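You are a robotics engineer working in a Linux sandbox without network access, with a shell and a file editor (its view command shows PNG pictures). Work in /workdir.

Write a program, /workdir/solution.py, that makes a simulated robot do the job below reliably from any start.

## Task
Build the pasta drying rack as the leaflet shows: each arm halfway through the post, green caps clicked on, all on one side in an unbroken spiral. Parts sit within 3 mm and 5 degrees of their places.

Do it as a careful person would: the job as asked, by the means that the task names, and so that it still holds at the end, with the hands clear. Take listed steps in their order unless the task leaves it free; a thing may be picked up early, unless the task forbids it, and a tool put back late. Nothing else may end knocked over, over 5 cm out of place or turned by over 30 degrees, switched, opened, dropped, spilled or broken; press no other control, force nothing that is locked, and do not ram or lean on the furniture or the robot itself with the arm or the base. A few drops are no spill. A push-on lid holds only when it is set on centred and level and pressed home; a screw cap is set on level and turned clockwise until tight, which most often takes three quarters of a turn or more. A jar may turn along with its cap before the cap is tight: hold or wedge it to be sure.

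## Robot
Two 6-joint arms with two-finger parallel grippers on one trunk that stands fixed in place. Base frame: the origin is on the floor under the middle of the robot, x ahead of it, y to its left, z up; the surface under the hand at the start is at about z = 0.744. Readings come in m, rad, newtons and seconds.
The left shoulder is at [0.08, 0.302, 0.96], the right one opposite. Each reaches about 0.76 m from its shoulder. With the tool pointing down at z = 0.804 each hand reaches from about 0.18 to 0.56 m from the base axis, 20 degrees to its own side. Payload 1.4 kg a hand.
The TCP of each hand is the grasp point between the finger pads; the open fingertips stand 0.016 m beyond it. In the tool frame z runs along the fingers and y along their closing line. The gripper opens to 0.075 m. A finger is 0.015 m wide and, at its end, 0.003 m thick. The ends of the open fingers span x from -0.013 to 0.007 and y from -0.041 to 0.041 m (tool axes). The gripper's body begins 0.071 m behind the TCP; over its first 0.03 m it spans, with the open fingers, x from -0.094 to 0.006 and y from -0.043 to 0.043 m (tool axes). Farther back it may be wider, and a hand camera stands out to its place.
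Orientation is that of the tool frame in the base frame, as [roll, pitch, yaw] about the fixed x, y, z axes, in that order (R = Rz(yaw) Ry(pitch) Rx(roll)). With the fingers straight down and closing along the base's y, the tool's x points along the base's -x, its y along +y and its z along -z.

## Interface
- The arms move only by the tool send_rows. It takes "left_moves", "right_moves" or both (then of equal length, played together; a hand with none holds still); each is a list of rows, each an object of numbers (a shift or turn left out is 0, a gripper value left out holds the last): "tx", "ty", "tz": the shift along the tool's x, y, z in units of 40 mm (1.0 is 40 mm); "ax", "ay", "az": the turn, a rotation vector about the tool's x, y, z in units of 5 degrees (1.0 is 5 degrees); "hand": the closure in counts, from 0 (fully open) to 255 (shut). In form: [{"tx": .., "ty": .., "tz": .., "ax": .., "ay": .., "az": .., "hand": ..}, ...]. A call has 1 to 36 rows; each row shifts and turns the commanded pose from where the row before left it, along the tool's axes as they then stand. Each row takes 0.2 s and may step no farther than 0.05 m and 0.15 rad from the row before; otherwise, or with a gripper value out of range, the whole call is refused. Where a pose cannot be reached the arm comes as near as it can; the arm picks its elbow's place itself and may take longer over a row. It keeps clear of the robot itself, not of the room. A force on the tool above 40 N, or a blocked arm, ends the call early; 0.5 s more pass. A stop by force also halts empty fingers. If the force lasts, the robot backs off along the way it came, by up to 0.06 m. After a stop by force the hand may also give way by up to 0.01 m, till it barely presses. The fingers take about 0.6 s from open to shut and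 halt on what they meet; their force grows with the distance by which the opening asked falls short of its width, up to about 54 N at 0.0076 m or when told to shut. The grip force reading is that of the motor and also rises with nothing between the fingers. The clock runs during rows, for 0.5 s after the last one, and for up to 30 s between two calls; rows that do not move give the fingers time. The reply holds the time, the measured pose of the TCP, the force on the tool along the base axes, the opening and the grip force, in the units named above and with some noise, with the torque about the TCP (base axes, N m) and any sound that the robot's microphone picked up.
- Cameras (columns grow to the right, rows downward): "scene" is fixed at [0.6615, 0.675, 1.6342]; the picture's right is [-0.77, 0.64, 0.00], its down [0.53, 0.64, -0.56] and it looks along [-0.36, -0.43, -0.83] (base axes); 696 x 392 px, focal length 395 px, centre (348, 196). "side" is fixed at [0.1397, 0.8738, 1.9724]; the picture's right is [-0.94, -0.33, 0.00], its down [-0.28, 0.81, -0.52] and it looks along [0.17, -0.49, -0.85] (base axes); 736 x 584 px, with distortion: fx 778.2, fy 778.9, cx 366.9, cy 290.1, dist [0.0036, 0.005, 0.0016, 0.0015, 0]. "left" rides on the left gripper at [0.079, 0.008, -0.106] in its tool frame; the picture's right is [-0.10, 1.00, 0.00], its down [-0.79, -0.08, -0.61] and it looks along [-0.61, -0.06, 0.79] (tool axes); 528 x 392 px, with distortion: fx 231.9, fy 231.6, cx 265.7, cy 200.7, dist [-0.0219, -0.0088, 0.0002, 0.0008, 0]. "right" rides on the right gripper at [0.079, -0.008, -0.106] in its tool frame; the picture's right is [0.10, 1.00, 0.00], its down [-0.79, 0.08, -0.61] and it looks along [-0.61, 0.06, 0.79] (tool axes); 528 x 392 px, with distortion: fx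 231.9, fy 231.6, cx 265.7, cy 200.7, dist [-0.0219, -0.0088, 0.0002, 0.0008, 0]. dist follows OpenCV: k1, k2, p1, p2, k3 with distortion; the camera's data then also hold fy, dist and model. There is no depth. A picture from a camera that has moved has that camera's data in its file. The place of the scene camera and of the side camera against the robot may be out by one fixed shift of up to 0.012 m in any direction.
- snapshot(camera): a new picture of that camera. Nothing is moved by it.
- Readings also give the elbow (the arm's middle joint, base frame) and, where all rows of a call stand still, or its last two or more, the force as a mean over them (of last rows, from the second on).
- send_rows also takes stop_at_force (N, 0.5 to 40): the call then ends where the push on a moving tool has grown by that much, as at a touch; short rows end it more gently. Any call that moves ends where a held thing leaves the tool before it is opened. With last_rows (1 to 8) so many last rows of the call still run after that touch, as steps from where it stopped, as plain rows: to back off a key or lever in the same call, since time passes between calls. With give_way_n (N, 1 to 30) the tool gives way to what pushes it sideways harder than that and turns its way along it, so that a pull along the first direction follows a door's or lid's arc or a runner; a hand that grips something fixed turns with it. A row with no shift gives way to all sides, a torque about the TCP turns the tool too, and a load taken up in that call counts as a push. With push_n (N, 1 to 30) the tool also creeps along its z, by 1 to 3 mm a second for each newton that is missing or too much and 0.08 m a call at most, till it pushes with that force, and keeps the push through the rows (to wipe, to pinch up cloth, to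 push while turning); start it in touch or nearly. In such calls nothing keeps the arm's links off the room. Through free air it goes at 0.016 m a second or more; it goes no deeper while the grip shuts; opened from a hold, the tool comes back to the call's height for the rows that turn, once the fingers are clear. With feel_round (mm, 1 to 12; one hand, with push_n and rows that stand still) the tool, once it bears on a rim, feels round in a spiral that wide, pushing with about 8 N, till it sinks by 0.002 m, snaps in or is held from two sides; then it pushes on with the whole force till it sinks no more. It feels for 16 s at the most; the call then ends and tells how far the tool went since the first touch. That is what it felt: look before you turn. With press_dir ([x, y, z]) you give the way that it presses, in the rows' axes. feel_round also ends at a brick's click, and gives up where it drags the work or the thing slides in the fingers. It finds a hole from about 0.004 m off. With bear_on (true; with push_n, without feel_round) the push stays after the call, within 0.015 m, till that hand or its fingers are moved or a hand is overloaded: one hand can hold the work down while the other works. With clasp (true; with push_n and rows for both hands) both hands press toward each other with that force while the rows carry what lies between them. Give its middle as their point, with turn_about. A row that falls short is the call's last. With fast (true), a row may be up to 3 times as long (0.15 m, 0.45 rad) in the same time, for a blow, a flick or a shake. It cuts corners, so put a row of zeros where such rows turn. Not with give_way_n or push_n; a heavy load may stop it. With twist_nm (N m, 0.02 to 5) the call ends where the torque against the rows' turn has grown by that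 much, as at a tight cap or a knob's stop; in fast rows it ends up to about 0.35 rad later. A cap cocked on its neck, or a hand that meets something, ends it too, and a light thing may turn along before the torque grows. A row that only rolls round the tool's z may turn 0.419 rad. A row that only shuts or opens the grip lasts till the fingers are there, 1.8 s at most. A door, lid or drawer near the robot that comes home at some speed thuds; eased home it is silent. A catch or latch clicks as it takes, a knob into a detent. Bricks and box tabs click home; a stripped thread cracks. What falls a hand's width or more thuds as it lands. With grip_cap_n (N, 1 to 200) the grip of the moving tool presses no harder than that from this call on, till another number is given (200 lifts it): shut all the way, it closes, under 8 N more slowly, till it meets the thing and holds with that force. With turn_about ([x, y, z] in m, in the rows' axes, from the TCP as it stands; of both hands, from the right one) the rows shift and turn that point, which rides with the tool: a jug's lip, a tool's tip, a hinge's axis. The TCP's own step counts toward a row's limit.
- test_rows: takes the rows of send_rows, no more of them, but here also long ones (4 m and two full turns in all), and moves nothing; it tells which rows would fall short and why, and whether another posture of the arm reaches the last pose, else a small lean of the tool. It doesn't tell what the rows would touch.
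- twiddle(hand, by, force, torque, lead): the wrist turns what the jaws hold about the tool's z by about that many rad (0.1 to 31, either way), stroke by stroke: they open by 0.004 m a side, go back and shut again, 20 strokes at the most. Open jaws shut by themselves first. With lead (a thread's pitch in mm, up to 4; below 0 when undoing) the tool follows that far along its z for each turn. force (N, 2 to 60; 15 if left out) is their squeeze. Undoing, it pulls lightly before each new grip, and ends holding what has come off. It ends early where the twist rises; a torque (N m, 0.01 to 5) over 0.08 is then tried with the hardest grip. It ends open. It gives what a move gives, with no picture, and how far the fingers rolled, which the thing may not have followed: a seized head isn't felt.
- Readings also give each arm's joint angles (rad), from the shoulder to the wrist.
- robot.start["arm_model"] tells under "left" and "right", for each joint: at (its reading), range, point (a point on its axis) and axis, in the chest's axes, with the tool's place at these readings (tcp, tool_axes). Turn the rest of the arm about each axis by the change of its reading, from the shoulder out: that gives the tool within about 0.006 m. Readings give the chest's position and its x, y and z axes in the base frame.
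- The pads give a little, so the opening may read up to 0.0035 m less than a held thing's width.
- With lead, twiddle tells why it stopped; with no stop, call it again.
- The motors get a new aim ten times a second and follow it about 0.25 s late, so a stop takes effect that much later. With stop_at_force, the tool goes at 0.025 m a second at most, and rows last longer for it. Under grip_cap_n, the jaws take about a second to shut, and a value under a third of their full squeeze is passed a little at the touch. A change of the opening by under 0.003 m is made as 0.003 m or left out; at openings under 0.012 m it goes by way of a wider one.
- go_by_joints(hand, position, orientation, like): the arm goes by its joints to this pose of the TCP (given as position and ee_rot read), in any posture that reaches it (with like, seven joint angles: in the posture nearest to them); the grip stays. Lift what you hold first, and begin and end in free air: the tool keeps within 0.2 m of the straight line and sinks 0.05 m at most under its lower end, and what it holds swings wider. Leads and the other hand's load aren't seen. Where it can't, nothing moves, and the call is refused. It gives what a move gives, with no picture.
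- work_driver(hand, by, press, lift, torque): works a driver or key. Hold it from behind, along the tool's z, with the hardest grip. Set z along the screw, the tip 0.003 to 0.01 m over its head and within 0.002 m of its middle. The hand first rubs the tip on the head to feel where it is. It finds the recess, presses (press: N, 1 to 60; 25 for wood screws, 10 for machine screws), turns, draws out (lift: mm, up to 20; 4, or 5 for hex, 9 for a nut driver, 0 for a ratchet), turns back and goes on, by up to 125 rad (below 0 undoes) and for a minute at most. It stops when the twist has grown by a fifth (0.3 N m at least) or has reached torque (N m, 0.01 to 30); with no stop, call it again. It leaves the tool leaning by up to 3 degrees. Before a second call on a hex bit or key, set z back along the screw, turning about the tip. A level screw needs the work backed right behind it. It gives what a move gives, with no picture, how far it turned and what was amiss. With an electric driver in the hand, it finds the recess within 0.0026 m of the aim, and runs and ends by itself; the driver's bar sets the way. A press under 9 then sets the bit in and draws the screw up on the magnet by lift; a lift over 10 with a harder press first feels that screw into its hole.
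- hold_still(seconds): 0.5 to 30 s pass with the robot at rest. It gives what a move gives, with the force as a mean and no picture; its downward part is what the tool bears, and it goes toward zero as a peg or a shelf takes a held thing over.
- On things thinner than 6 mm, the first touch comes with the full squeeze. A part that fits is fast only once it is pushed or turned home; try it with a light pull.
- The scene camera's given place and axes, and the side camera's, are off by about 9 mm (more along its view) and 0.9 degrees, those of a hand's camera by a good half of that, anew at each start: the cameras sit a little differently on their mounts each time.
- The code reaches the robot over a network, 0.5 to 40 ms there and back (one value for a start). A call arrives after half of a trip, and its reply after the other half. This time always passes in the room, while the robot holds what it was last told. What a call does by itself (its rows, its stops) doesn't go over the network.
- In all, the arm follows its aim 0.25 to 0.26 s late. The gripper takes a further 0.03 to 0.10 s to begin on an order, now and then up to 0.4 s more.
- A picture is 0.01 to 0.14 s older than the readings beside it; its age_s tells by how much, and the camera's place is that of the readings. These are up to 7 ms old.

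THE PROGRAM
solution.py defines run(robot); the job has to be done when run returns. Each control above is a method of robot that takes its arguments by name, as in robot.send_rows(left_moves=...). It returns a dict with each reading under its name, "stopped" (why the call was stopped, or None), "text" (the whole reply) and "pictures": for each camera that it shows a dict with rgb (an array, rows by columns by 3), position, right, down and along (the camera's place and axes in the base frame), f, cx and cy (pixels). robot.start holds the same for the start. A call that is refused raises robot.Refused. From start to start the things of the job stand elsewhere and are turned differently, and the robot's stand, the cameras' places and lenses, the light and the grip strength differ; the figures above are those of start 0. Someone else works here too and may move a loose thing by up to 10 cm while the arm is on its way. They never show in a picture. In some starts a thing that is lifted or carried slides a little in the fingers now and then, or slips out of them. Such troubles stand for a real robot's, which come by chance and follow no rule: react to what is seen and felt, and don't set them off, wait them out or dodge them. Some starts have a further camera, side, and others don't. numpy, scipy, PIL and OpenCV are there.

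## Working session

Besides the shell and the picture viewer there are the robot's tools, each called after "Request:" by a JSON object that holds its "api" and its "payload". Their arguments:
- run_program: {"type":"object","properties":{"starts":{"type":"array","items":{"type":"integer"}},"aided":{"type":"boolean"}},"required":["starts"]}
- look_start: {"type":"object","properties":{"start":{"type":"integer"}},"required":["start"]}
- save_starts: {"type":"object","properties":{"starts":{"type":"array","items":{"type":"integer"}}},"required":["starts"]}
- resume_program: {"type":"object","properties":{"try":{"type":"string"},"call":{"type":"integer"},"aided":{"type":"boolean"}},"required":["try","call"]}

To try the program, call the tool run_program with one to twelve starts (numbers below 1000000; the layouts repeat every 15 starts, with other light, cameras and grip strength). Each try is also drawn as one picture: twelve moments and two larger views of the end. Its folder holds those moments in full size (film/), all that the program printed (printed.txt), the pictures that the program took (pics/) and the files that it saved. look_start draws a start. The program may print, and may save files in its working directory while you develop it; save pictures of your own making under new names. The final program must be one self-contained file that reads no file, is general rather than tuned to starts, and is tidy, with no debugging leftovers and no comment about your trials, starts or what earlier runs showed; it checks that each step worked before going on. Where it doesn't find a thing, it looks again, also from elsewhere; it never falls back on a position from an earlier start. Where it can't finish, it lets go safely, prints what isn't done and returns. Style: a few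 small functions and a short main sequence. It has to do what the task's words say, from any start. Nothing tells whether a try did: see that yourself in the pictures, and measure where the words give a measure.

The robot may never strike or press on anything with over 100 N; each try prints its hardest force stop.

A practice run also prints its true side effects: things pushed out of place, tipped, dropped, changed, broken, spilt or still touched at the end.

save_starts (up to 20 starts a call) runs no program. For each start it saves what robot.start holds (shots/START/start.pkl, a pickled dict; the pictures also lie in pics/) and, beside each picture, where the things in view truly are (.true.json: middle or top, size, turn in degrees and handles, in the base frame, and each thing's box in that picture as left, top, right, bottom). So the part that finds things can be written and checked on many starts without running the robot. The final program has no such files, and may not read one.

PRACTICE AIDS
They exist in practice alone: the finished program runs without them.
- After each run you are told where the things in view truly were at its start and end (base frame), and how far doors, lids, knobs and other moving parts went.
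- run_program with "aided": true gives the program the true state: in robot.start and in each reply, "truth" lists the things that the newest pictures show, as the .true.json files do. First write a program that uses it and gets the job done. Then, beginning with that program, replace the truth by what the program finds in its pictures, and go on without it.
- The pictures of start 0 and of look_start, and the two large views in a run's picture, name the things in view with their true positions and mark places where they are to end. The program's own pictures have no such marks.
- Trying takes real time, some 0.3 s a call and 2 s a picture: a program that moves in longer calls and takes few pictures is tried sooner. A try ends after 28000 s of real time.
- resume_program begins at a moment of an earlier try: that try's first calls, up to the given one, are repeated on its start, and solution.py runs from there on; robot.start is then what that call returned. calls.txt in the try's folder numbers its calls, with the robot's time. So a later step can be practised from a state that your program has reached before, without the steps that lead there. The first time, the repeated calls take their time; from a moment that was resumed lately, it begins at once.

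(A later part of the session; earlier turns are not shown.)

```bash
cd /workdir; for d in runs/038_*; do echo "== $d"; grep -n "INJECT\|entered\|SETBACK\|FAIL\|^END\|^STEP\|^==\|take an arm\|best" $d/out.txt | grep -v " cap \|the post" | cut -c1-200 | head -40; done
```

```text
== runs/038_start1217
1:STEP 0 look_around [] call 0 t 0 real 0
72:STEP 1 gather_caps [] call 28 t 38 real 51
131:STEP 2 mount_post [] call 87 t 117 real 137
205:STEP 3 slide_rack [] call 157 t 194 real 254
227:STEP 4 mount_first_arm [] call 178 t 217 real 283
229:  best take an arm (16, 0)
242:  best thread arm 0 (30, 3)
249:INJECT miss 1
253:  entered [ 0.4 -2.8 -2.8]
254:  entered [  0.8 -26.6  -2.8]
255:SETBACK Setback('arm 0 did not go into its hole') ['mount_first_arm', 'mount_arm', 'thread_arm']
277:  best thread arm 0 (30, 4)
284:INJECT drop 1
290:SETBACK Setback('injected drop') ['mount_first_arm', 'mount_arm', 'thread_arm', 'feel']
343:  best thread arm 0 (20, 0)
344:  best take an arm (16, 1)
356:  best thread arm 1 (30, 3)
380:  entered [-0.6  0.3 -0.3]
381:  entered [-0.5 -0.9 -0.6]
399:STEP 5 mount_arm [0] call 290 t 391 real 521
403:STEP 6 mount_arm [1] call 292 t 392 real 523
406:  best turn the rack (1000, 3)
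407:  best turn the rack (1000, 0)
449:  best thread arm 0 (20, 0)
450:  best take an arm (16, 1)
460:  best thread arm 2 (27, 0)
467:INJECT miss 1
471:  entered [-1.1 -4.2 -0.6]
472:  entered [ -1.  -24.6   0.4]
473:SETBACK Setback('arm 2 did not go into its hole') ['mount_arm', 'thread_arm']
484:  best thread arm 2 (29, 0)
508:  entered [-0.   0.9 -0.2]
509:  entered [-0.   2.7 -0.6]
526:STEP 7 mount_arm [2] call 403 t 546 real 752
528:  best thread arm 0 (20, 0)
529:  best take an arm (16, 1)
539:  best thread arm 3 (24, 2)
559:  entered [-0.7  0.5 -0.5]
560:  entered [-1.  -1.3 -0.9]
== runs/038_start1580
1:STEP 0 look_around [] call 0 t 0 real 0
77:STEP 1 gather_caps [] call 29 t 38 real 47
120:STEP 2 mount_post [] call 70 t 87 real 102
162:STEP 3 slide_rack [] call 111 t 142 real 174
184:STEP 4 mount_first_arm [] call 132 t 165 real 204
186:  best take an arm (16, 0)
197:  best hand over arm 0 (18, -5)
201:  best take over arm 0 (16, -4)
204:  best take over arm 0 (16, -4)
234:  best thread arm 0 (20, 0)
235:  best hand over arm 0 (18, -5)
239:  best take over arm 0 (12, -4)
242:  best take over arm 0 (12, -4)
275:  best thread arm 0 (27, 4)
283:INJECT miss -1
287:  entered [ 0.3  1.3 -0.4]
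288:  entered [ 0.1 21.7  1.1]
289:SETBACK Setback('arm 0 did not go into its hole') ['mount_first_arm', 'mount_arm', 'thread_arm']
313:  best thread arm 0 (25, 3)
320:INJECT drop -1
326:SETBACK Setback('injected drop') ['mount_first_arm', 'mount_arm', 'thread_arm', 'feel']
367:  best take an arm (16, 1)
377:  best thread arm 0 (30, 3)
399:  entered [ 0.5 -0.7 -0.4]
400:  entered [ 0.4 -1.6 -1.3]
417:STEP 5 mount_arm [0] call 322 t 462 real 606
420:  best turn the rack (1000, 5)
421:  best turn the rack (1000, 2)
438:SETBACK NoWay('the right arm has no room where it is to go') ['mount_arm', 'facing', 'turn_rack', 'hold_end', 'take_hold', 'travel', 'route']
456:  best turn the rack (1000, 5)
457:  best turn the rack (1000, 2)
467:SETBACK NoWay('the right arm has no room where it is to go') ['mount_arm', 'facing', 'turn_rack', 'hold_end', 'take_hold', 'travel', 'route']
489:  best turn the rack (1000, 5)
490:  best turn the rack (1000, 2)
502:SETBACK NoWay('the right arm has no room where it is to go') ['mount_arm', 'facing', 'turn_rack', 'hold_end', 'take_hold', 'travel', 'route']
524:  best turn the rack (1000, 5)
525:  best turn the rack (1000, 2)
535:SETBACK NoWay('the right arm has no room where it is to go') ['mount_arm', 'facing', 'turn_rack', 'hold_end', 'take_hold', 'travel', 'route']
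557:  best turn the rack (1000, 5)
558:  best turn the rack (1000, 2)
== runs/038_start1701
1:STEP 0 look_around [] call 0 t 0 real 0
68:STEP 1 gather_caps [] call 28 t 37 real 47
83:SETBACK Setback('cap 5 slipped out of the left hand') ['gather_caps', 'set_cap_down', 'put_down', 'bring', 'travel', 'follow', 'drive', 'send']
134:SETBACK Setback('cap 3 did not show where expected') ['recover', 'gather_caps', 'pick', 'take_hold', 'check', 'check']
211:STEP 2 mount_post [] call 106 t 160 real 175
261:STEP 3 slide_rack [] call 154 t 220 real 262
281:STEP 4 mount_first_arm [] call 172 t 240 real 287
283:  best take an arm (16, 1)
300:  best thread arm 0 (30, 2)
308:INJECT miss 1
312:  entered [-0.  -4.5 -1.8]
313:  entered [ -0.3 -37.   -3.1]
314:SETBACK Setback('arm 0 did not go into its hole') ['mount_first_arm', 'mount_arm', 'thread_arm']
343:  best thread arm 0 (30, 2)
350:INJECT drop 1
356:SETBACK Setback('injected drop') ['mount_first_arm', 'mount_arm', 'thread_arm', 'feel']
450:  best take an arm (16, 0)
462:  best thread arm 1 (30, 3)
482:  entered [-0.8  2.6 -1.1]
483:  entered [-0.9 -0.4 -1.1]
501:STEP 5 mount_arm [0] call 290 t 431 real 540
505:STEP 6 mount_arm [1] call 292 t 432 real 541
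508:  best turn the rack (1000, 4)
509:  best turn the rack (1000, 0)
605:  best take an arm (16, 0)
616:  best thread arm 2 (30, 0)
624:INJECT miss 1
628:  entered [ 0.5 -3.6 -2. ]
629:  entered [  0.2 -25.6  -2.4]
630:SETBACK Setback('arm 2 did not go into its hole') ['mount_arm', 'thread_arm']
720:  best thread arm 2 (30, 0)
744:  entered [-0.6  0.3 -3.1]
745:  entered [-0.7 -2.9 -3.3]
765:STEP 7 mount_arm [2] call 443 t 626 real 854
767:  best take an arm (16, 0)
783:  best thread arm 3 (25, 2)
829:  entered [-0.1 -0.4 -1.3]
830:  entered [-0.3 -0.7 -1. ]
989:  best hold arm 3 (11, 0)
== runs/038_start903
1:STEP 0 look_around [] call 0 t 0 real 0
93:STEP 1 gather_caps [] call 29 t 41 real 50
124:STEP 2 mount_post [] call 55 t 69 real 79
167:STEP 3 slide_rack [] call 97 t 123 real 146
189:STEP 4 mount_first_arm [] call 118 t 146 real 177
191:  best take an arm (16, 0)
204:  best hand over arm 0 (18, -5)
208:  best take over arm 0 (16, -4)
211:  best take over arm 0 (16, -4)
257:  best thread arm 0 (20, 0)
258:  best hand over arm 0 (18, -5)
262:  best take over arm 0 (12, -4)
265:  best take over arm 0 (12, -4)
299:  best thread arm 0 (30, 0)
308:INJECT miss 1
312:  entered [ 1.1 -5.5  0.5]
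313:  entered [  0.9 -25.2   0.3]
314:SETBACK Setback('arm 0 did not go into its hole') ['mount_first_arm', 'mount_arm', 'thread_arm']
337:  best thread arm 0 (30, 0)
357:  entered [ 0.9 -0.8 -0.9]
358:  entered [ 0.6 -0.3 -0.7]
375:STEP 5 mount_arm [0] call 278 t 386 real 519
377:STEP 6 mount_arm [1] call 278 t 386 real 519
379:  best take an arm (16, 0)
391:  best thread arm 1 (28, 1)
398:INJECT drop 1
404:SETBACK Setback('injected drop') ['mount_arm', 'thread_arm', 'feel']
456:  best take an arm (16, 1)
468:  best thread arm 2 (27, 0)
488:  entered [-1.   1.8  0.3]
489:  entered [-0.9 -0.9  1.5]
506:STEP 7 mount_arm [2] call 370 t 511 real 685
508:  best take an arm (16, 1)
518:  best thread arm 3 (25, 2)
538:  entered [ 0.4  0.5 -1.6]
539:  entered [ 0.3 -4.1 -0.4]
== runs/038_start908
1:STEP 0 look_around [] call 0 t 0 real 0
60:STEP 1 gather_caps [] call 28 t 37 real 43
119:STEP 2 mount_post [] call 87 t 114 real 128
161:STEP 3 slide_rack [] call 128 t 170 real 205
183:STEP 4 mount_first_arm [] call 149 t 193 real 235
185:  best take an arm (16, 0)
200:  best thread arm 0 (30, 3)
207:INJECT miss -1
211:  entered [1.2 2.6 0.5]
212:  entered [ 1.6 24.2  2.4]
213:SETBACK Setback('arm 0 did not go into its hole') ['mount_first_arm', 'mount_arm', 'thread_arm']
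237:  best thread arm 0 (29, 1)
244:INJECT drop -1
250:SETBACK Setback('injected drop') ['mount_first_arm', 'mount_arm', 'thread_arm', 'feel']
301:  best take an arm (8, 0)
325:  best thread arm 0 (30, 0)
348:  entered [-1.  -0.4 -1.5]
349:  entered [-1.1  0.2 -2.6]
366:STEP 5 mount_arm [0] call 276 t 380 real 483
369:  best turn the rack (583, 5)
370:  best turn the rack (917, 1)
385:SETBACK NoWay('the right arm has no room where it is to go') ['mount_arm', 'facing', 'turn_rack', 'hold_end', 'take_hold', 'travel', 'route']
404:  best turn the rack (583, 5)
405:  best turn the rack (917, 1)
419:SETBACK NoWay('the right arm has no room where it is to go') ['mount_arm', 'facing', 'turn_rack', 'hold_end', 'take_hold', 'travel', 'route']
441:  best turn the rack (500, 5)
442:  best turn the rack (917, 1)
452:SETBACK NoWay('the right arm has no room where it is to go') ['mount_arm', 'facing', 'turn_rack', 'hold_end', 'take_hold', 'travel', 'route']
475:  best turn the rack (500, 5)
476:  best turn the rack (917, 1)
486:SETBACK NoWay('the right arm has no room where it is to go') ['mount_arm', 'facing', 'turn_rack', 'hold_end', 'take_hold', 'travel', 'route']
509:  best turn the rack (500, 5)
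510:  best turn the rack (917, 1)
524:SETBACK NoWay('the right arm has no room where it is to go') ['mount_arm', 'facing', 'turn_rack', 'hold_end', 'take_hold', 'travel', 'route']
546:  best turn the rack (500, 5)
547:  best turn the rack (917, 1)
560:SETBACK NoWay('the right arm has no room where it is to go') ['mount_arm', 'facing', 'turn_rack', 'hold_end', 'take_hold', 'travel', 'route']
== runs/038_start914
1:STEP 0 look_around [] call 0 t 0 real 0
64:STEP 1 gather_caps [] call 29 t 38 real 46
101:STEP 2 mount_post [] call 67 t 92 real 106
143:STEP 3 slide_rack [] call 108 t 147 real 181
167:STEP 4 mount_first_arm [] call 130 t 169 real 209
169:  best take an arm (16, 0)
180:  best thread arm 0 (30, 3)
188:INJECT miss -1
192:  entered [0.8 1.4 0.5]
193:  entered [ 0.9 23.   1.6]
194:SETBACK Setback('arm 0 did not go into its hole') ['mount_first_arm', 'mount_arm', 'thread_arm']
217:  best thread arm 0 (30, 3)
237:  entered [-0.   0.8  0.6]
238:  entered [-0.1 -0.9  1.4]
255:STEP 5 mount_arm [0] call 205 t 276 real 359
257:STEP 6 mount_arm [1] call 205 t 276 real 359
260:  best turn the rack (1000, 3)
261:  best turn the rack (1000, 0)
314:  best take an arm (16, 0)
324:  best thread arm 1 (28, 0)
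331:INJECT drop -1
337:SETBACK Setback('injected drop') ['mount_arm', 'thread_arm', 'feel']
553:  best take an arm (16, 0)
565:  best thread arm 2 (26, 0)
587:  entered [-0.6  0.5 -1.2]
588:  entered [-0.7  2.1 -0.1]
608:STEP 7 mount_arm [2] call 367 t 514 real 704
610:  best take an arm (16, 2)
622:  best thread arm 3 (18, 2)
642:  entered [-0.7  0.8 -0.4]
643:  entered [-0.8 -1.6  1.6]
```

```bash
cd /workdir; cat src/k_arms.py src/m_main.py
```

```text
# ---------------------------------------------------------------- holding arms, turning the rack

HEAD, TAIL = -1, 1
CAP_SEAT = ARM_END - CAP_HALF
TURNING_FORCE, POST_ROCKS = 4.0, 1.3 * DEG


def end_grasps(world, arm, end):
    """Grasps of one end of an arm, with their costs."""
    flip = pose(turn=np.pi * X * (end == TAIL))
    along = CAP_SEAT if end == HEAD or world.on(arm) else ARM_TIP - 12
    top = from_the_top(world[arm] @ flip)
    return [((abs(roll) + 2 * abs(pitch - 55)) * 3e-5, flip @ rod_grasp(-along, pitch, top + roll))
            for pitch in range(25, 101, 15) for roll in range(-105, 106, 15)]


def holding_merit(space, T):
    return space.merit(T, backed(T))


def hold_end(rig, hand, arm, end, grasp=None):
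    world, space = rig.world, rig.space(hand, width=OPENING)
    if grasp is None:
        grasp = best_of(end_grasps(world, arm, end), lambda grasp: holding_merit(space, world[arm] @ grasp),
                        "hold " + arm, 0.011)
    name = world.on(arm)[0] if end == TAIL and world.on(arm) else arm
    take_hold(rig, hand, name, inv(world[name]) @ world[arm] @ grasp)


def off_centre(world, arm):
    """How far an arm has gone beyond the middle of its hole."""
    return offset(world["post"] @ world.frames[arm].seat[1], world[arm])[2]


def slide_arm(rig, hand, camera):
    """Slides the held arm to near the middle of its hole. Friction rocks the post, so it is led a little downhill."""
    world, arm = rig.world, rig.held(hand)
    level = unit(world[arm][:3, 2] * (X + Y))

    def slide(way):
        goal, axis = off_centre(world, arm) + way, unit(level - np.sign(way) * POST_ROCKS * Z)
        middle = (world["post"] @ world.frames[arm].seat[1])[:3, 3]
        motion = pose(middle + goal * axis, np.cross(world[arm][:3, 2], axis)) @ pose(-world[arm][:3, 3])
        rig.glide(hand, motion @ world[hand], speed=0.05, push=TOUCHING)
        rig.check(camera, ["post", arm], 2)
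        LOG('  thread', round(goal / MM), offset(world["post"] @ world.frames[arm].seat[1], world[arm]) / spread(1, 1))  # DEV
        return abs(off_centre(world, arm) - goal) < 0.01

    for _ in range(10):
        way = np.clip(-off_centre(world, arm), -0.031, 0.031)
        if abs(way) < 0.006:
            return
        if not slide(way):
            slide(-0.01 * np.sign(way))
    raise Setback(arm + " is stuck in the post")


def watch(rig, hand, arm):
    """The camera with which to watch a hand slide an arm: that of the other hand, if it can get a view."""
    world, home = rig.world, pose(-off_centre(rig.world, arm) * rig.world[arm][:3, 2]) @ rig.world[hand]
    with contextlib.suppress(NoWay):
        rig.look_from(OTHER[hand], arm, [-0.07 * Z, 0.135 * Z], distances=(0.25, 0.3), pitches=(20, 35, 50),
                      reserved=rig.space(hand).swept(backed(world[hand]), home, backed(home)))
        return OTHER[hand]
    LOG('  best', 'NO VIEW ' + arm, (0, 0))  # DEV
    return hand


def centre_and_let_go(rig, hand, arm, moved):
    """Slides the arm that a hand has hold of to the middle of its hole."""
    world, camera = rig.world, watch(rig, hand, arm)
    rig.check(camera, [arm, "post"], moved)
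    world.attach(arm, hand)
    slide_arm(rig, hand, camera)
    for attempt in range(6):
        LOG('  centre', round(off_centre(world, arm) / MM, 1))  # DEV
        if abs(off_centre(world, arm)) < (0.7 + 0.1 * attempt) * MM:
            break
        rig.settle(hand, pose(-off_centre(world, arm) * world[arm][:3, 2]) @ world[hand], world[arm], (4, 4, 0.5))
        rig.check(camera, [arm, "post"])
    let_go(rig, hand)
    rig.check(camera, [arm, "post"])
    LOG('  centre end', round(off_centre(world, arm) / MM, 1))  # DEV


def centre_arm(rig, arm):
    """Takes a threaded arm by the handiest end and centres it."""
    ways = sorted(itertools.product(HANDS, (HEAD, TAIL)),
                  key=lambda way: norm(apply(rig.world[arm], way[1] * 0.13 * Z) - FOOT[way[0]][:3, 3]))
    for hand, end in ways:
        with contextlib.suppress(NoWay):
            hold_end(rig, hand, arm, end)
            break
    else:
        raise NoWay("no way to hold " + arm)
    centre_and_let_go(rig, hand, arm, moved=1)
    park(rig, *HANDS)


def plan_stroke(rig, turn):
    """The most of a turn that can be done at once: its angle, the arm, the left hand's end and both grasps."""
    world, count = rig.world, int(abs(turn) / (10 * DEG)) + 1
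    stages = [move_rack(world.copy(), 0, turn * i / count) for i in range(count + 1)]
    spaces = {hand: [later_space(rig, hand, stage) for stage in stages] for hand in HANDS}

    def share(hand, arm, grasp):
        merits = (holding_merit(space, stage[arm] @ grasp) for space, stage in zip(spaces[hand], stages))
        return (len(list(itertools.takewhile(lambda merit: merit > 0.01, merits))) - 1) / count

    def start(arm, end):
        return np.sign(turn) * wrap(heading(end * world[arm][:3, 2]) - np.pi / 2)

    strokes, ideal = [], -min(abs(turn) / 2, 40 * DEG)
    levers = sorted(itertools.product(world.on("post"), (HEAD, TAIL)), key=lambda lever: abs(start(*lever) - ideal))
    for arm, end in levers[:3]:
        most = min(1, (75 * DEG - start(arm, end)) / abs(turn))
        with contextlib.suppress(NoWay):
            grasps = {hand: best_of(end_grasps(world, arm, end * SIDE[hand]), functools.partial(share, hand, arm),
                                    "turn the rack", most) for hand in HANDS}
            strokes.append((turn * min(most, *(share(hand, arm, grasps[hand]) for hand in HANDS)), arm, end, grasps))
            if strokes[-1][0] == turn:
                break
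    if not strokes:
        raise NoWay("no way to turn the rack")
    return max(strokes, key=lambda stroke: abs(stroke[0]))


def swing(rig, turn, force):
    """Both hands, on the ends of an arm, go round the post and push along their way; gives how far they got."""
    world, paths, pushes = rig.world, {}, {}
    before = np.array([apply(world[hand], PINCH / 2) for hand in HANDS])
    post, rows = world["post"][:3, 3], int(abs(turn) / (3.5 * DEG)) + 2
    motions = [pose(post, turn * (i + 1) / rows * Z) @ pose(-post) for i in range(rows)]
    for hand, pinch in zip(HANDS, before):
        path = rig.limbs[hand].line([motion @ world[hand] for motion in motions])
        paths[hand] = [piece[-1] for piece in np.split(path, rows)]
        pushes[hand] = pinch, force * np.cross(Z, unit((pinch - post) * (X + Y)))
    try:
        rig.follow(paths, pushes)
    finally:
        after = np.array([apply(world[hand], PINCH / 2) for hand in HANDS])
        turned = wrap(heading(after[0] - after[1]) - heading(before[0] - before[1]))
        move_rack(world, np.mean(after - before, axis=0), turned)
    LOG('  swing', round(turn / DEG, 1), round(turned / DEG, 1), np.mean(after - before, axis=0) / MM)  # DEV
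    return turned


def turn_rack(rig, k, direction):
    """Turns the rack, with a hand on each end of an arm, until hole k points this way."""
    world = rig.world
    for tolerance in (4, 10, 10, 12, 12):
        turn = wrap(direction - hole_heading(world["post"], k))
        LOG('turn', round(turn / DEG))  # DEV
        if abs(turn) < tolerance * DEG:
            return
        stroke, arm, end, grasps = plan_stroke(rig, turn)
        park(rig, RIGHT)
        for hand in HANDS:
            hold_end(rig, hand, arm, end * SIDE[hand], grasps[hand])
        slack = 3 * DEG * np.sign(stroke)
        left = stroke + slack
        for force in TURNING_FORCE * np.array([1, 1.3, 1.6]):
            if left / slack > 1:
                left -= swing(rig, left, force * np.sign(stroke))
        swing(rig, -slack, 0)
        let_go(rig, LEFT)
        centre_and_let_go(rig, RIGHT, arm, moved=5)
        park(rig, LEFT)
    raise Setback("the rack did not turn")


def facing(rig, k, window, directions, plan):
    """Makes a plan for work at hole k; the rack is turned if the hole points badly or the work keeps failing."""
    if not rig.threaded:
        return plan()
    now = hole_heading(rig.world["post"], k) / DEG
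    if not window[0] < now < window[1]:
        turn_rack(rig, k, directions[0] * DEG)
    elif rig.setbacks > 3:
        turn_rack(rig, k, max(directions, key=lambda direction: abs(direction - now)) * DEG)
    for direction in directions[1:]:
        with contextlib.suppress(NoWay):
            return plan()
        turn_rack(rig, k, direction * DEG)
    return plan()


# ---------------------------------------------------------------- threading arms

TIP = pose(ARM_TIP * MM * Z)
THROUGH = ARM_TIP + POST_RADIUS
PLAY_IN_HOLE = spread((0.4, 0.4, 100), (1, 1, 1000))
ROLLS = sorted(range(-105, 106, 15), key=abs)
ARM_HOLDS = [(abs(pitch - 65) * 1e-4 + (along + CAP_SEAT) * 2e-4, (along, pitch))
             for along in (-CAP_SEAT, -62) for pitch in range(40, 101, 5)]
MAKESHIFT_HOLDS = (LEFT, 120), (RIGHT, -CAP_SEAT), (RIGHT, -62), (LEFT, 0), (RIGHT, 0), (RIGHT, 120), (LEFT, -CAP_SEAT)
BY_THE_TIP = pose(turn=np.pi * X) @ rod_grasp(-120, 55, 0), rod_grasp(120, 120, 0)
BY_THE_MIDDLE = pose(turn=np.pi * X) @ rod_grasp(0, 80, 0), rod_grasp(0, 90, 0)


def in_hole(k, depth, roll):
    return hole(k) @ pose((depth - THROUGH) * MM * Z, roll * DEG * Z)


def upright_roll(world, arm):
    """The roll in its hole with which the hand that holds an arm is right above it."""
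    return -heading((inv(world[arm]) @ world[RIGHT])[:3, 2]) / DEG


def threading_poses(world, arm, k, roll):
    poses = [tool_for(world, RIGHT, arm, world["post"] @ in_hole(k, depth, roll)) for depth in (-25, 70, THROUGH)]
    return poses + [backed(poses[-1])]


def threading_merit(world, room, arm, k, grasp):
    later = holding(world, RIGHT, arm, grasp)
    run_up = room.above_ground(apply(world["post"] @ in_hole(k, -25, 0), ARM.points))
    return min(run_up, max(room.merit(*threading_poses(later, arm, k, roll)) for roll in ROLLS))


def first_hole(world):
    """The rack cannot be turned until it has an arm, so that goes into the lowest hole that points a handy way."""
    return next((k for k in (0, 1) if hole_heading(world["post"], k) > 33 * DEG), 2)


def first_arm_merit(rig, quarter):
    """How much room the first arm would have, with the post in this quarter of its socket."""
    world = move_rack(rig.world.copy(), np.r_[rig.spot, 0] - rig.world["base"][:3, 3], 0)
    stand_post(world, quarter)
    room, k = later_space(rig, RIGHT, world), first_hole(world)
    return max(threading_merit(world, room, ARMS[0], k, rod_grasp(-CAP_SEAT, pitch, 0)) for pitch in (50, 65, 80))


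def threading_grasp(rig, arm, k):
    merit = functools.partial(threading_merit, rig.world, later_space(rig, RIGHT, rig.world), arm, k)
    return best_of([(cost / 2, rod_grasp(*hold, 0)) for cost, hold in ARM_HOLDS], merit, "thread " + arm)


def plan_arm(rig, k):
    """The hand, the loose arm and the grasp for hole k; arms that lie in the rack's way come first."""
    world = rig.world
    loose = sorted(at_hand(world, [arm for arm in ARMS if arm not in rig.threaded.values()]),
                   key=lambda arm: (arm in world.on("arm rest"), norm(world[arm][:2, 3] - rig.spot)))
    for arm in loose:
        if arm in world.on("table") and norm(apply(inv(world["base"]) @ world[arm], ARM.points), axis=1).min() < 0.15:
            with contextlib.suppress(NoWay):
                return best_hold(rig, k, [arm])
    return best_hold(rig, k, loose)


def best_hold(rig, k, loose):
    """The hand, the one of these arms and the grasp that suit hole k best; if need be, the grasp is changed later."""
    world, spaces = rig.world, {hand: later_space(rig, hand, rig.world) for hand in HANDS}
    later_merit = functools.cache(lambda *hold: threading_merit(world, spaces[RIGHT], loose[0], k, rod_grasp(*hold, 0)))

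    def grasp(arm, along, pitch):
        low = apply(inv(world["table"]) @ world[arm], along * MM * Z)[2] < 0.014
        return rod_grasp(along, pitch, from_the_top(world[arm]), PINCH * (1.4 if low else 0.5))

    def merit_now(option):
        return 2 * picking_merit(spaces[option[0]], world[option[1]] @ grasp(*option[1:]))

    options = [(cost + 0.001 * i, (RIGHT, arm, *hold)) for i, arm in enumerate(loose) for cost, hold in ARM_HOLDS]
    try:
        option = best_of(options, lambda option: min(merit_now(option), later_merit(*option[2:])), "take an arm", 0.016)
    except NoWay:
        threading_grasp(rig, loose[0], k)
        options = [(0.002 * (i + j) + abs(pitch - 80) * 1e-4, (hand, arm, along, pitch)) for i, arm in enumerate(loose)
                   for j, (hand, along) in enumerate(MAKESHIFT_HOLDS) for pitch in range(40, 141, 10)]
        option = best_of(options, merit_now, "take an arm", 0.016)
    return option[0], option[1], grasp(*option[1:])


def regrip_arm(rig, arm, k):
    """Passes an arm from hand to hand until the right one holds it as hole k needs."""
    world = rig.world
    for _ in range(4):
        hand, room = world.frames[arm].parent, later_space(rig, RIGHT, world)
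        grasp = inv(world[arm]) @ world[hand]
        if hand == RIGHT and grasp[2, 3] < 0.003 and threading_merit(world, room, arm, k, grasp) > 0.003:
            return
        if hand == LEFT and grasp[2, 3] > -0.03:
            hand_over(rig, hand, threading_grasp(rig, arm, k))
        else:
            hand_over(rig, hand, *(BY_THE_TIP if grasp[2, 3] < 0.05 else BY_THE_MIDDLE))
    raise NoWay(f"no way to hold {arm} for threading")


def seen_from_above(rig, arm):
    """The world as the scene camera has it, if the held arm may have glanced off to one side of the post."""
    picture, seen = rig.picture("scene"), rig.world.copy()
    seen.unsettle(["post"], 6)
    seen.loosen(arm, spread(0, 3 * Z), about=pose(seen[RIGHT][:3, 3]))
    fit(seen, picture, [*seen.parts("base"), arm], needed=0.6)
    return seen


def thread_arm(rig, k):
    world, arm, room = rig.world, rig.held(RIGHT), later_space(rig, RIGHT, rig.world)
    roll = best_of([(abs(roll) * 5e-5, upright_roll(world, arm) + roll) for roll in ROLLS],
                   lambda roll: room.merit(*threading_poses(world, arm, k, roll)), "thread " + arm, 0.03)
    park(rig, LEFT)
    bring(rig, RIGHT, world["post"] @ in_hole(k, -25, roll))
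    way = rig.space(RIGHT).swept(*threading_poses(world, arm, k, roll))
    views = rig.cross_views(LEFT, arm, apply(TIP, [0.013 * Z, -0.02 * Z]), reserved=way)
    feel_in(rig, RIGHT, "post", in_hole(k, 0.5, roll) @ TIP, TIP, depth=11, force=0.5, views=views)
    rig.glide(RIGHT, tool_for(world, RIGHT, arm, world["post"] @ in_hole(k, 28, roll)), speed=0.05, push=TOUCHING)
    rig.check(LEFT, ["post", arm], 2)
    for seen in (world, seen_from_above(rig, arm)):
        LOG('  entered', offset(seen["post"] @ in_hole(k, 28, 0) @ TIP, seen[arm] @ TIP)[:3] / MM)  # DEV
        if norm(offset(seen["post"] @ in_hole(k, 28, roll) @ TIP, seen[arm] @ TIP)[:3]) > 0.012:
            raise Setback(arm + " did not go into its hole")
    rig.threaded[k], world.frames[arm].seat = arm, ("post", in_hole(k, THROUGH, roll), PLAY_IN_HOLE)
    slide_arm(rig, RIGHT, LEFT)
    let_go(rig, RIGHT)
    rig.check(LEFT, ["post", arm])
# ---------------------------------------------------------------- the job

def look_around(rig):
    survey(rig, AS_LAID_OUT, least_views=6)
    need(rig.world, AS_LAID_OUT)
    rig.world.put("post rest", "table", spot_under(rig.world.frames["post"].local, 0.132 * Z))
    park(rig, RIGHT)
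    rig.spot, rig.doubtful = work_spot(rig), set()


def mount_arm(rig, k):
    LOG('ARM', k, round(hole_heading(rig.world["post"], k) / DEG))  # DEV
    if k not in rig.threaded:
        if not set(map(rig.held, HANDS)) & set(ARMS):
            least = 60 if k + 1 in rig.threaded else 33
            window, directions = (least, 115), (max(least + 14, 47 + 30 * (k % 3)), 70, 90)
            pick(rig, *facing(rig, k, window, directions, lambda: plan_arm(rig, k)))
        arm, = set(map(rig.held, HANDS)) & set(ARMS)
        regrip_arm(rig, arm, k)
        fetch_far_caps(rig, arm, k)
        thread_arm(rig, k)
    park(rig, LEFT)
    if abs(off_centre(rig.world, rig.threaded[k])) > 0.012:
        centre_arm(rig, rig.threaded[k])


def mount_first_arm(rig):
    mount_arm(rig, min(rig.threaded, default=first_hole(rig.world)))


def mount_cap(rig, k):
    if k not in rig.threaded:
        mount_arm(rig, k)
    arm = rig.threaded[k]
    if not rig.world.on(arm):
        if not rig.held(LEFT):
            pick(rig, LEFT, *facing(rig, k, (70, 125), (107 if k % 3 else 87, 100), lambda: plan_cap(rig, arm)))
        press_cap(rig, arm)


def rack_pictures(rig):
    """Pictures of both tiers of the rack from both sides, and one from above."""
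    for hand in HANDS:
        for tier in TIERS:
            ends = [apply(hole(k), end * ARM_END * MM * Z) for k in tier for end in (HEAD, TAIL)]
            with contextlib.suppress(NoWay):
                rig.look_from(hand, "post", ends, distances=(0.27, 0.32, 0.37), pitches=(20, 30, 42))
                rig.world.unsettle([rig.threaded[k] for k in tier], 2)
                yield rig.check(hand, [])
        park(rig, hand)
    yield rig.check("scene", [])


def measure_arms(rig):
    """Places the arms along their holes by the mean of several views; gives those that showed in more than one."""
    world, readings = rig.world, {arm: [] for arm in ARMS}
    for picture in rack_pictures(rig):
        for arm in ARMS:
            share, seen = slid_to_fit(world, picture, arm, 5)
            if share >= 0.5:
                readings[arm].append((off_centre(seen, arm), seen.doubt(arm)[2] ** -2))
    measured = [arm for arm in ARMS if len(readings[arm]) > 1]
    for arm in measured:
        values, weights = np.transpose(readings[arm])
        world.relabel(arm, pose((np.average(values, weights=weights) - off_centre(world, arm)) * Z))
    LOG('off', np.array([off_centre(world, rig.threaded[k]) for k in range(6)]) / MM, [len(r) for r in readings.values()])  # DEV
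    return measured


def true_up(rig):
    """Slides back any arm that has crept off centre."""
    for tolerance in (1.4, 1.6, 1.8, 2.0, 2.0):
        measured = measure_arms(rig)
        astray = [arm for arm in measured if abs(off_centre(rig.world, arm)) > tolerance * MM]
        if not astray:
            break
        for arm in astray:
            centre_arm(rig, arm)
    if astray or measured != ARMS:
        rig.doubtful.update(ARMS)
        raise Setback("not all arms showed halfway through with their caps on")


def free_hands(rig):
    """Draws the hands back from whatever they were at; loose parts stay in them."""
    for hand in HANDS:
        limb, name = rig.limbs[hand], rig.held(hand)
        if limb.shut and (not name or rig.world.frames[name].seat):
            rig.doubtful.update(rig.threaded.values())
            let_go(rig, hand)
        elif limb.refuge is not None:
            rig.glide(hand, limb.refuge, push=TOUCHING)


def recover(rig, thoroughly):
    """Frees the hands and looks where things are; if thoroughly, it also empties them and tidies up."""
    free_hands(rig)
    if rig.spot is None:
        return
    for hand in filter(rig.held, HANDS if thoroughly else ()):
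        with contextlib.suppress(NoWay):
            put_back(rig, hand)
    if thoroughly:
        rig.doubtful.update(rig.threaded.values(), awkward_caps(rig), rig.fallen)
    look_again(rig, least_views=2 * thoroughly)
    gather_caps(rig)
    if thoroughly and rig.world.on("base") and not rig.held(LEFT) and norm(rig.spot - rig.world["base"][:2, 3]) > 0.025:
        slide_rack(rig)
    park(rig, *HANDS)


def title(step, *args):
    return " ".join([*step.__name__.split("_"), *map(str, args)])


def persist(rig, step, *args):
    """Does a step; after a setback, which it reports, it looks round and tries again."""
    reason = None
    for attempt in range(TRIES):
        rig.setbacks = attempt
        try:
            if reason:
                recover(rig, thoroughly=attempt > 2 or attempt > 1 and isinstance(reason, NoWay))
            return step(rig, *args)
        except (Setback, np.linalg.LinAlgError) as setback:
            LOG('SETBACK', repr(setback), [f.name for f in __import__('traceback').extract_tb(setback.__traceback__)][1:])  # DEV
            print(f"Setback at {title(step, *args)}: {setback}.")
            reason = setback
    raise Setback(reason)


TRIES, TIERS = 6, ((0, 1, 2), (3, 4, 5))
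STEPS = [(look_around,), (gather_caps,), (mount_post,), (slide_rack,), (mount_first_arm,),
         *((mount_arm, k) for k in (0, 1, 2)), *((mount_cap, k) for k in (2, 1, 0)),
         *((mount_arm, k) for k in (3, 4, 5)), *((mount_cap, k) for k in (5, 4, 3)), (true_up,)]


def clear_hands(rig):
    """Puts back whatever the hands still hold and takes them out of the way, as far as that can be done."""
    with contextlib.suppress(Setback):
        free_hands(rig)
    for hand in HANDS:
        with contextlib.suppress(Setback):
            if rig.held(hand):
                put_back(rig, hand)
        with contextlib.suppress(Setback):
            park(rig, hand)


def run(robot):
    rig, to_do = Rig(robot), list(STEPS)
    try:
        while to_do:
            persist(rig, *to_do[0])
            to_do.pop(0)
        print("The rack is built.")
    except Setback as setback:
        print(f"Gave up: {setback}.")
        print("Not done:", ", ".join(itertools.starmap(title, to_do)))
    clear_hands(rig)
```

```bash
cd /workdir; grep -n "^ARM\|^turn" runs/038_start908/out.txt runs/038_start1580/out.txt | head -20; sed -n 349,404p runs/038_start908/out.txt | cut -c1-200
```

```text
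runs/038_start908/out.txt:184:ARM 0 112
runs/038_start908/out.txt:236:ARM 2 -9
runs/038_start908/out.txt:300:ARM 2 -8
runs/038_start908/out.txt:367:ARM 0 -68
runs/038_start908/out.txt:368:turn 115
runs/038_start908/out.txt:402:ARM 0 -68
runs/038_start908/out.txt:403:turn 115
runs/038_start908/out.txt:439:ARM 0 -68
runs/038_start908/out.txt:440:turn 115
runs/038_start908/out.txt:473:ARM 0 -68
runs/038_start908/out.txt:474:turn 115
runs/038_start908/out.txt:507:ARM 0 -68
runs/038_start908/out.txt:508:turn 115
runs/038_start908/out.txt:544:ARM 0 -68
runs/038_start908/out.txt:545:turn 115
runs/038_start1580/out.txt:185:ARM 0 121
runs/038_start1580/out.txt:312:ARM 2 0
runs/038_start1580/out.txt:366:ARM 2 1
runs/038_start1580/out.txt:418:ARM 0 -60
runs/038_start1580/out.txt:419:turn 107
  entered [-1.1  0.2 -2.6]
    #260 t360 send r n6 [291.3  73.6 966.6] F [-1.0, -2.2, -0.7] w 0.0185
   see#262 left  p:99 a0:79 | p[-3,-1,1]y-82t0 a0[-3,-2,0]
  thread -94 [ -2.5  -0.1 -95.7  -0.1   1.2  -0.4]
    #263 t364 send r n6 [320.3  68.8 965.8] F [-1.5, -2.3, -1.2] w 0.0185
   see#265 left  p:99 a0:82 | p[-3,0,1]y-82t0 a0[-3,-2,0]
  thread -65 [ -2.1  -0.1 -66.3  -0.    1.5  -0.9]
    #266 t367 send r n6 [350.8  64.6 965.7] F [-0.3, 0.6, -1.7] w 0.0185
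   see#268 left  p:98 a0:86 | p[-3,-1,1]y-82t0 a0[-3,-2,1]
  thread -35 [ -1.3  -0.1 -37.3   0.1   1.3  -0.8]
    #269 t370 send r n6 [382.5  62.2 964.1] F [-1.0, -0.8, -0.8] w 0.0185
   see#271 left  p:99 a0:87 | p[-3,0,1]y-82t1 a0[-3,-2,1]
  thread -6 [-0.3  0.1 -5.8 -0.1  1.2 -0. ]
    #272 t372 send r n2 [382.6  62.1 964. ] F [-1.0, -0.9, -1.6] w 0.0437
    #273 t374 send r n6 [ 359.    63.  1009.3] F [-2.2, -4.7, -4.2] w 0.0437
   see#275 left  p:99 a0:94 | p[-3,0,1]y-83t0
    #276 t380 send l n17 [ 281.2  380.2 1060.3] F [1.2, 0.4, 1.6] w 0.0678
STEP 5 mount_arm [0] call 276 t 380 real 483
ARM 0 -68
turn 115
  best turn the rack (583, 5)
  best turn the rack (917, 1)
    #277 t385 send r n14 [ 282.  -377.6 1064.4] F [2.4, -1.4, 1.4] w 0.0437
    #278 t386 send l n2 [ 280.5  380.6 1060. ] F [1.7, -0.2, 1.5] w 0.044
    #279 t393 send l n28 [626.9  73.5 960.1] F [4.3, 0.3, -1.8] w 0.044
   see#281 left  b:100 p:93 a0:99 | b[-5,0,0]y97t0 p[-6,-1,1]y-83t0
    #282 t396 send l n6 [623.8  43.6 960.3] F [-2.6, 0.3, 0.1] w 0.044
   see#284 left  b:100 p:91 a0:96 | b[-4,0,0]y97t0 p[-6,-2,1]y-83t0
    #285 t399 send l n5 [625.1  19.2 959.2] F [2.2, 0.3, -1.2] w 0.044
   settle left [ 0.1 -1.4 -0.3]
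    #286 t400 send l n1 [625.1  19.3 958.2] F [2.6, -0.6, -0.5] w 0.044
   settle left [-0.1 -2.4 -0.3]
    #287 t400 send l n1 [625.2  19.4 959.4] F [-1.3, 1.1, 0.4] w 0.044
   settle left [ 0.1 -1.2 -0.3]
    #288 t402 send l n2 [625.2  19.5 960. ] F [-2.1, 0.8, 0.3] w 0.0109
    #289 t402 send r n2 [ 282.  -377.7 1064.4] F [1.3, -0.7, 1.4] w 0.0437
SETBACK NoWay('the right arm has no room where it is to go') ['mount_arm', 'facing', 'turn_rack', 'hold_end', 'take_hold', 'travel', 'route']
Setback at mount arm 0: the right arm has no room where it is to go.
    #290 t404 send l n2 [625.2  19.5 959.9] F [-1.5, 1.1, 0.4] w 0.0437
    #291 t406 send l n6 [622.5  68.7 957.9] F [5.2, -0.5, -2.7] w 0.0437
    #292 t406 send r n1 [ 280.8 -378.1 1062.9] F [-2.8, 1.9, -3.3] w 0.0437
    #293 t407 go_b l n0 [622.5  67.9 957.3] F [0.2, -0.2, 0.0] w 0.0437
    #294 t414 send l n28 [ 282.8  379.6 1060.6] F [-1.1, -0.4, -3.4] w 0.0437
   see#296 scene b:100 p:95 a0:100 | b[-2,-2,0]y97t0 p[-2,-2,1]y-83t0
   see#297 side  b:100 p:93 a0:95 | b[-2,-2,0]y97t0 p[-2,-2,2]y-83t0
   see#298 left  b:99 p:100 a0:91 | b[-2,-1,0]y97t0 p[-2,-2,1]y-83t0
   see#299 right b:100 p:100 | b[-2,-1,0]y97t0 p[-2,-2,2]y-83t0
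   see#300 scene b:100 p:95 a0:98 | b[-2,-2,0]y97t0 p[-2,-2,1]y-83t0
   threaded arm 0 0.48
   see#301 right b:100 p:100 | b[-2,-2,0]y97t0 p[-2,-2,1]y-83t0
   see#302 left  b:99 p:100 a0:90 | b[-2,-2,0]y97t0 p[-2,-2,1]y-83t0
   see#303 side  b:100 p:93 a0:95 | b[-2,-2,0]y97t0 p[-2,-2,1]y-83t0
   threaded arm 0 0.93
ARM 0 -68
turn 115
  best turn the rack (583, 5)
```

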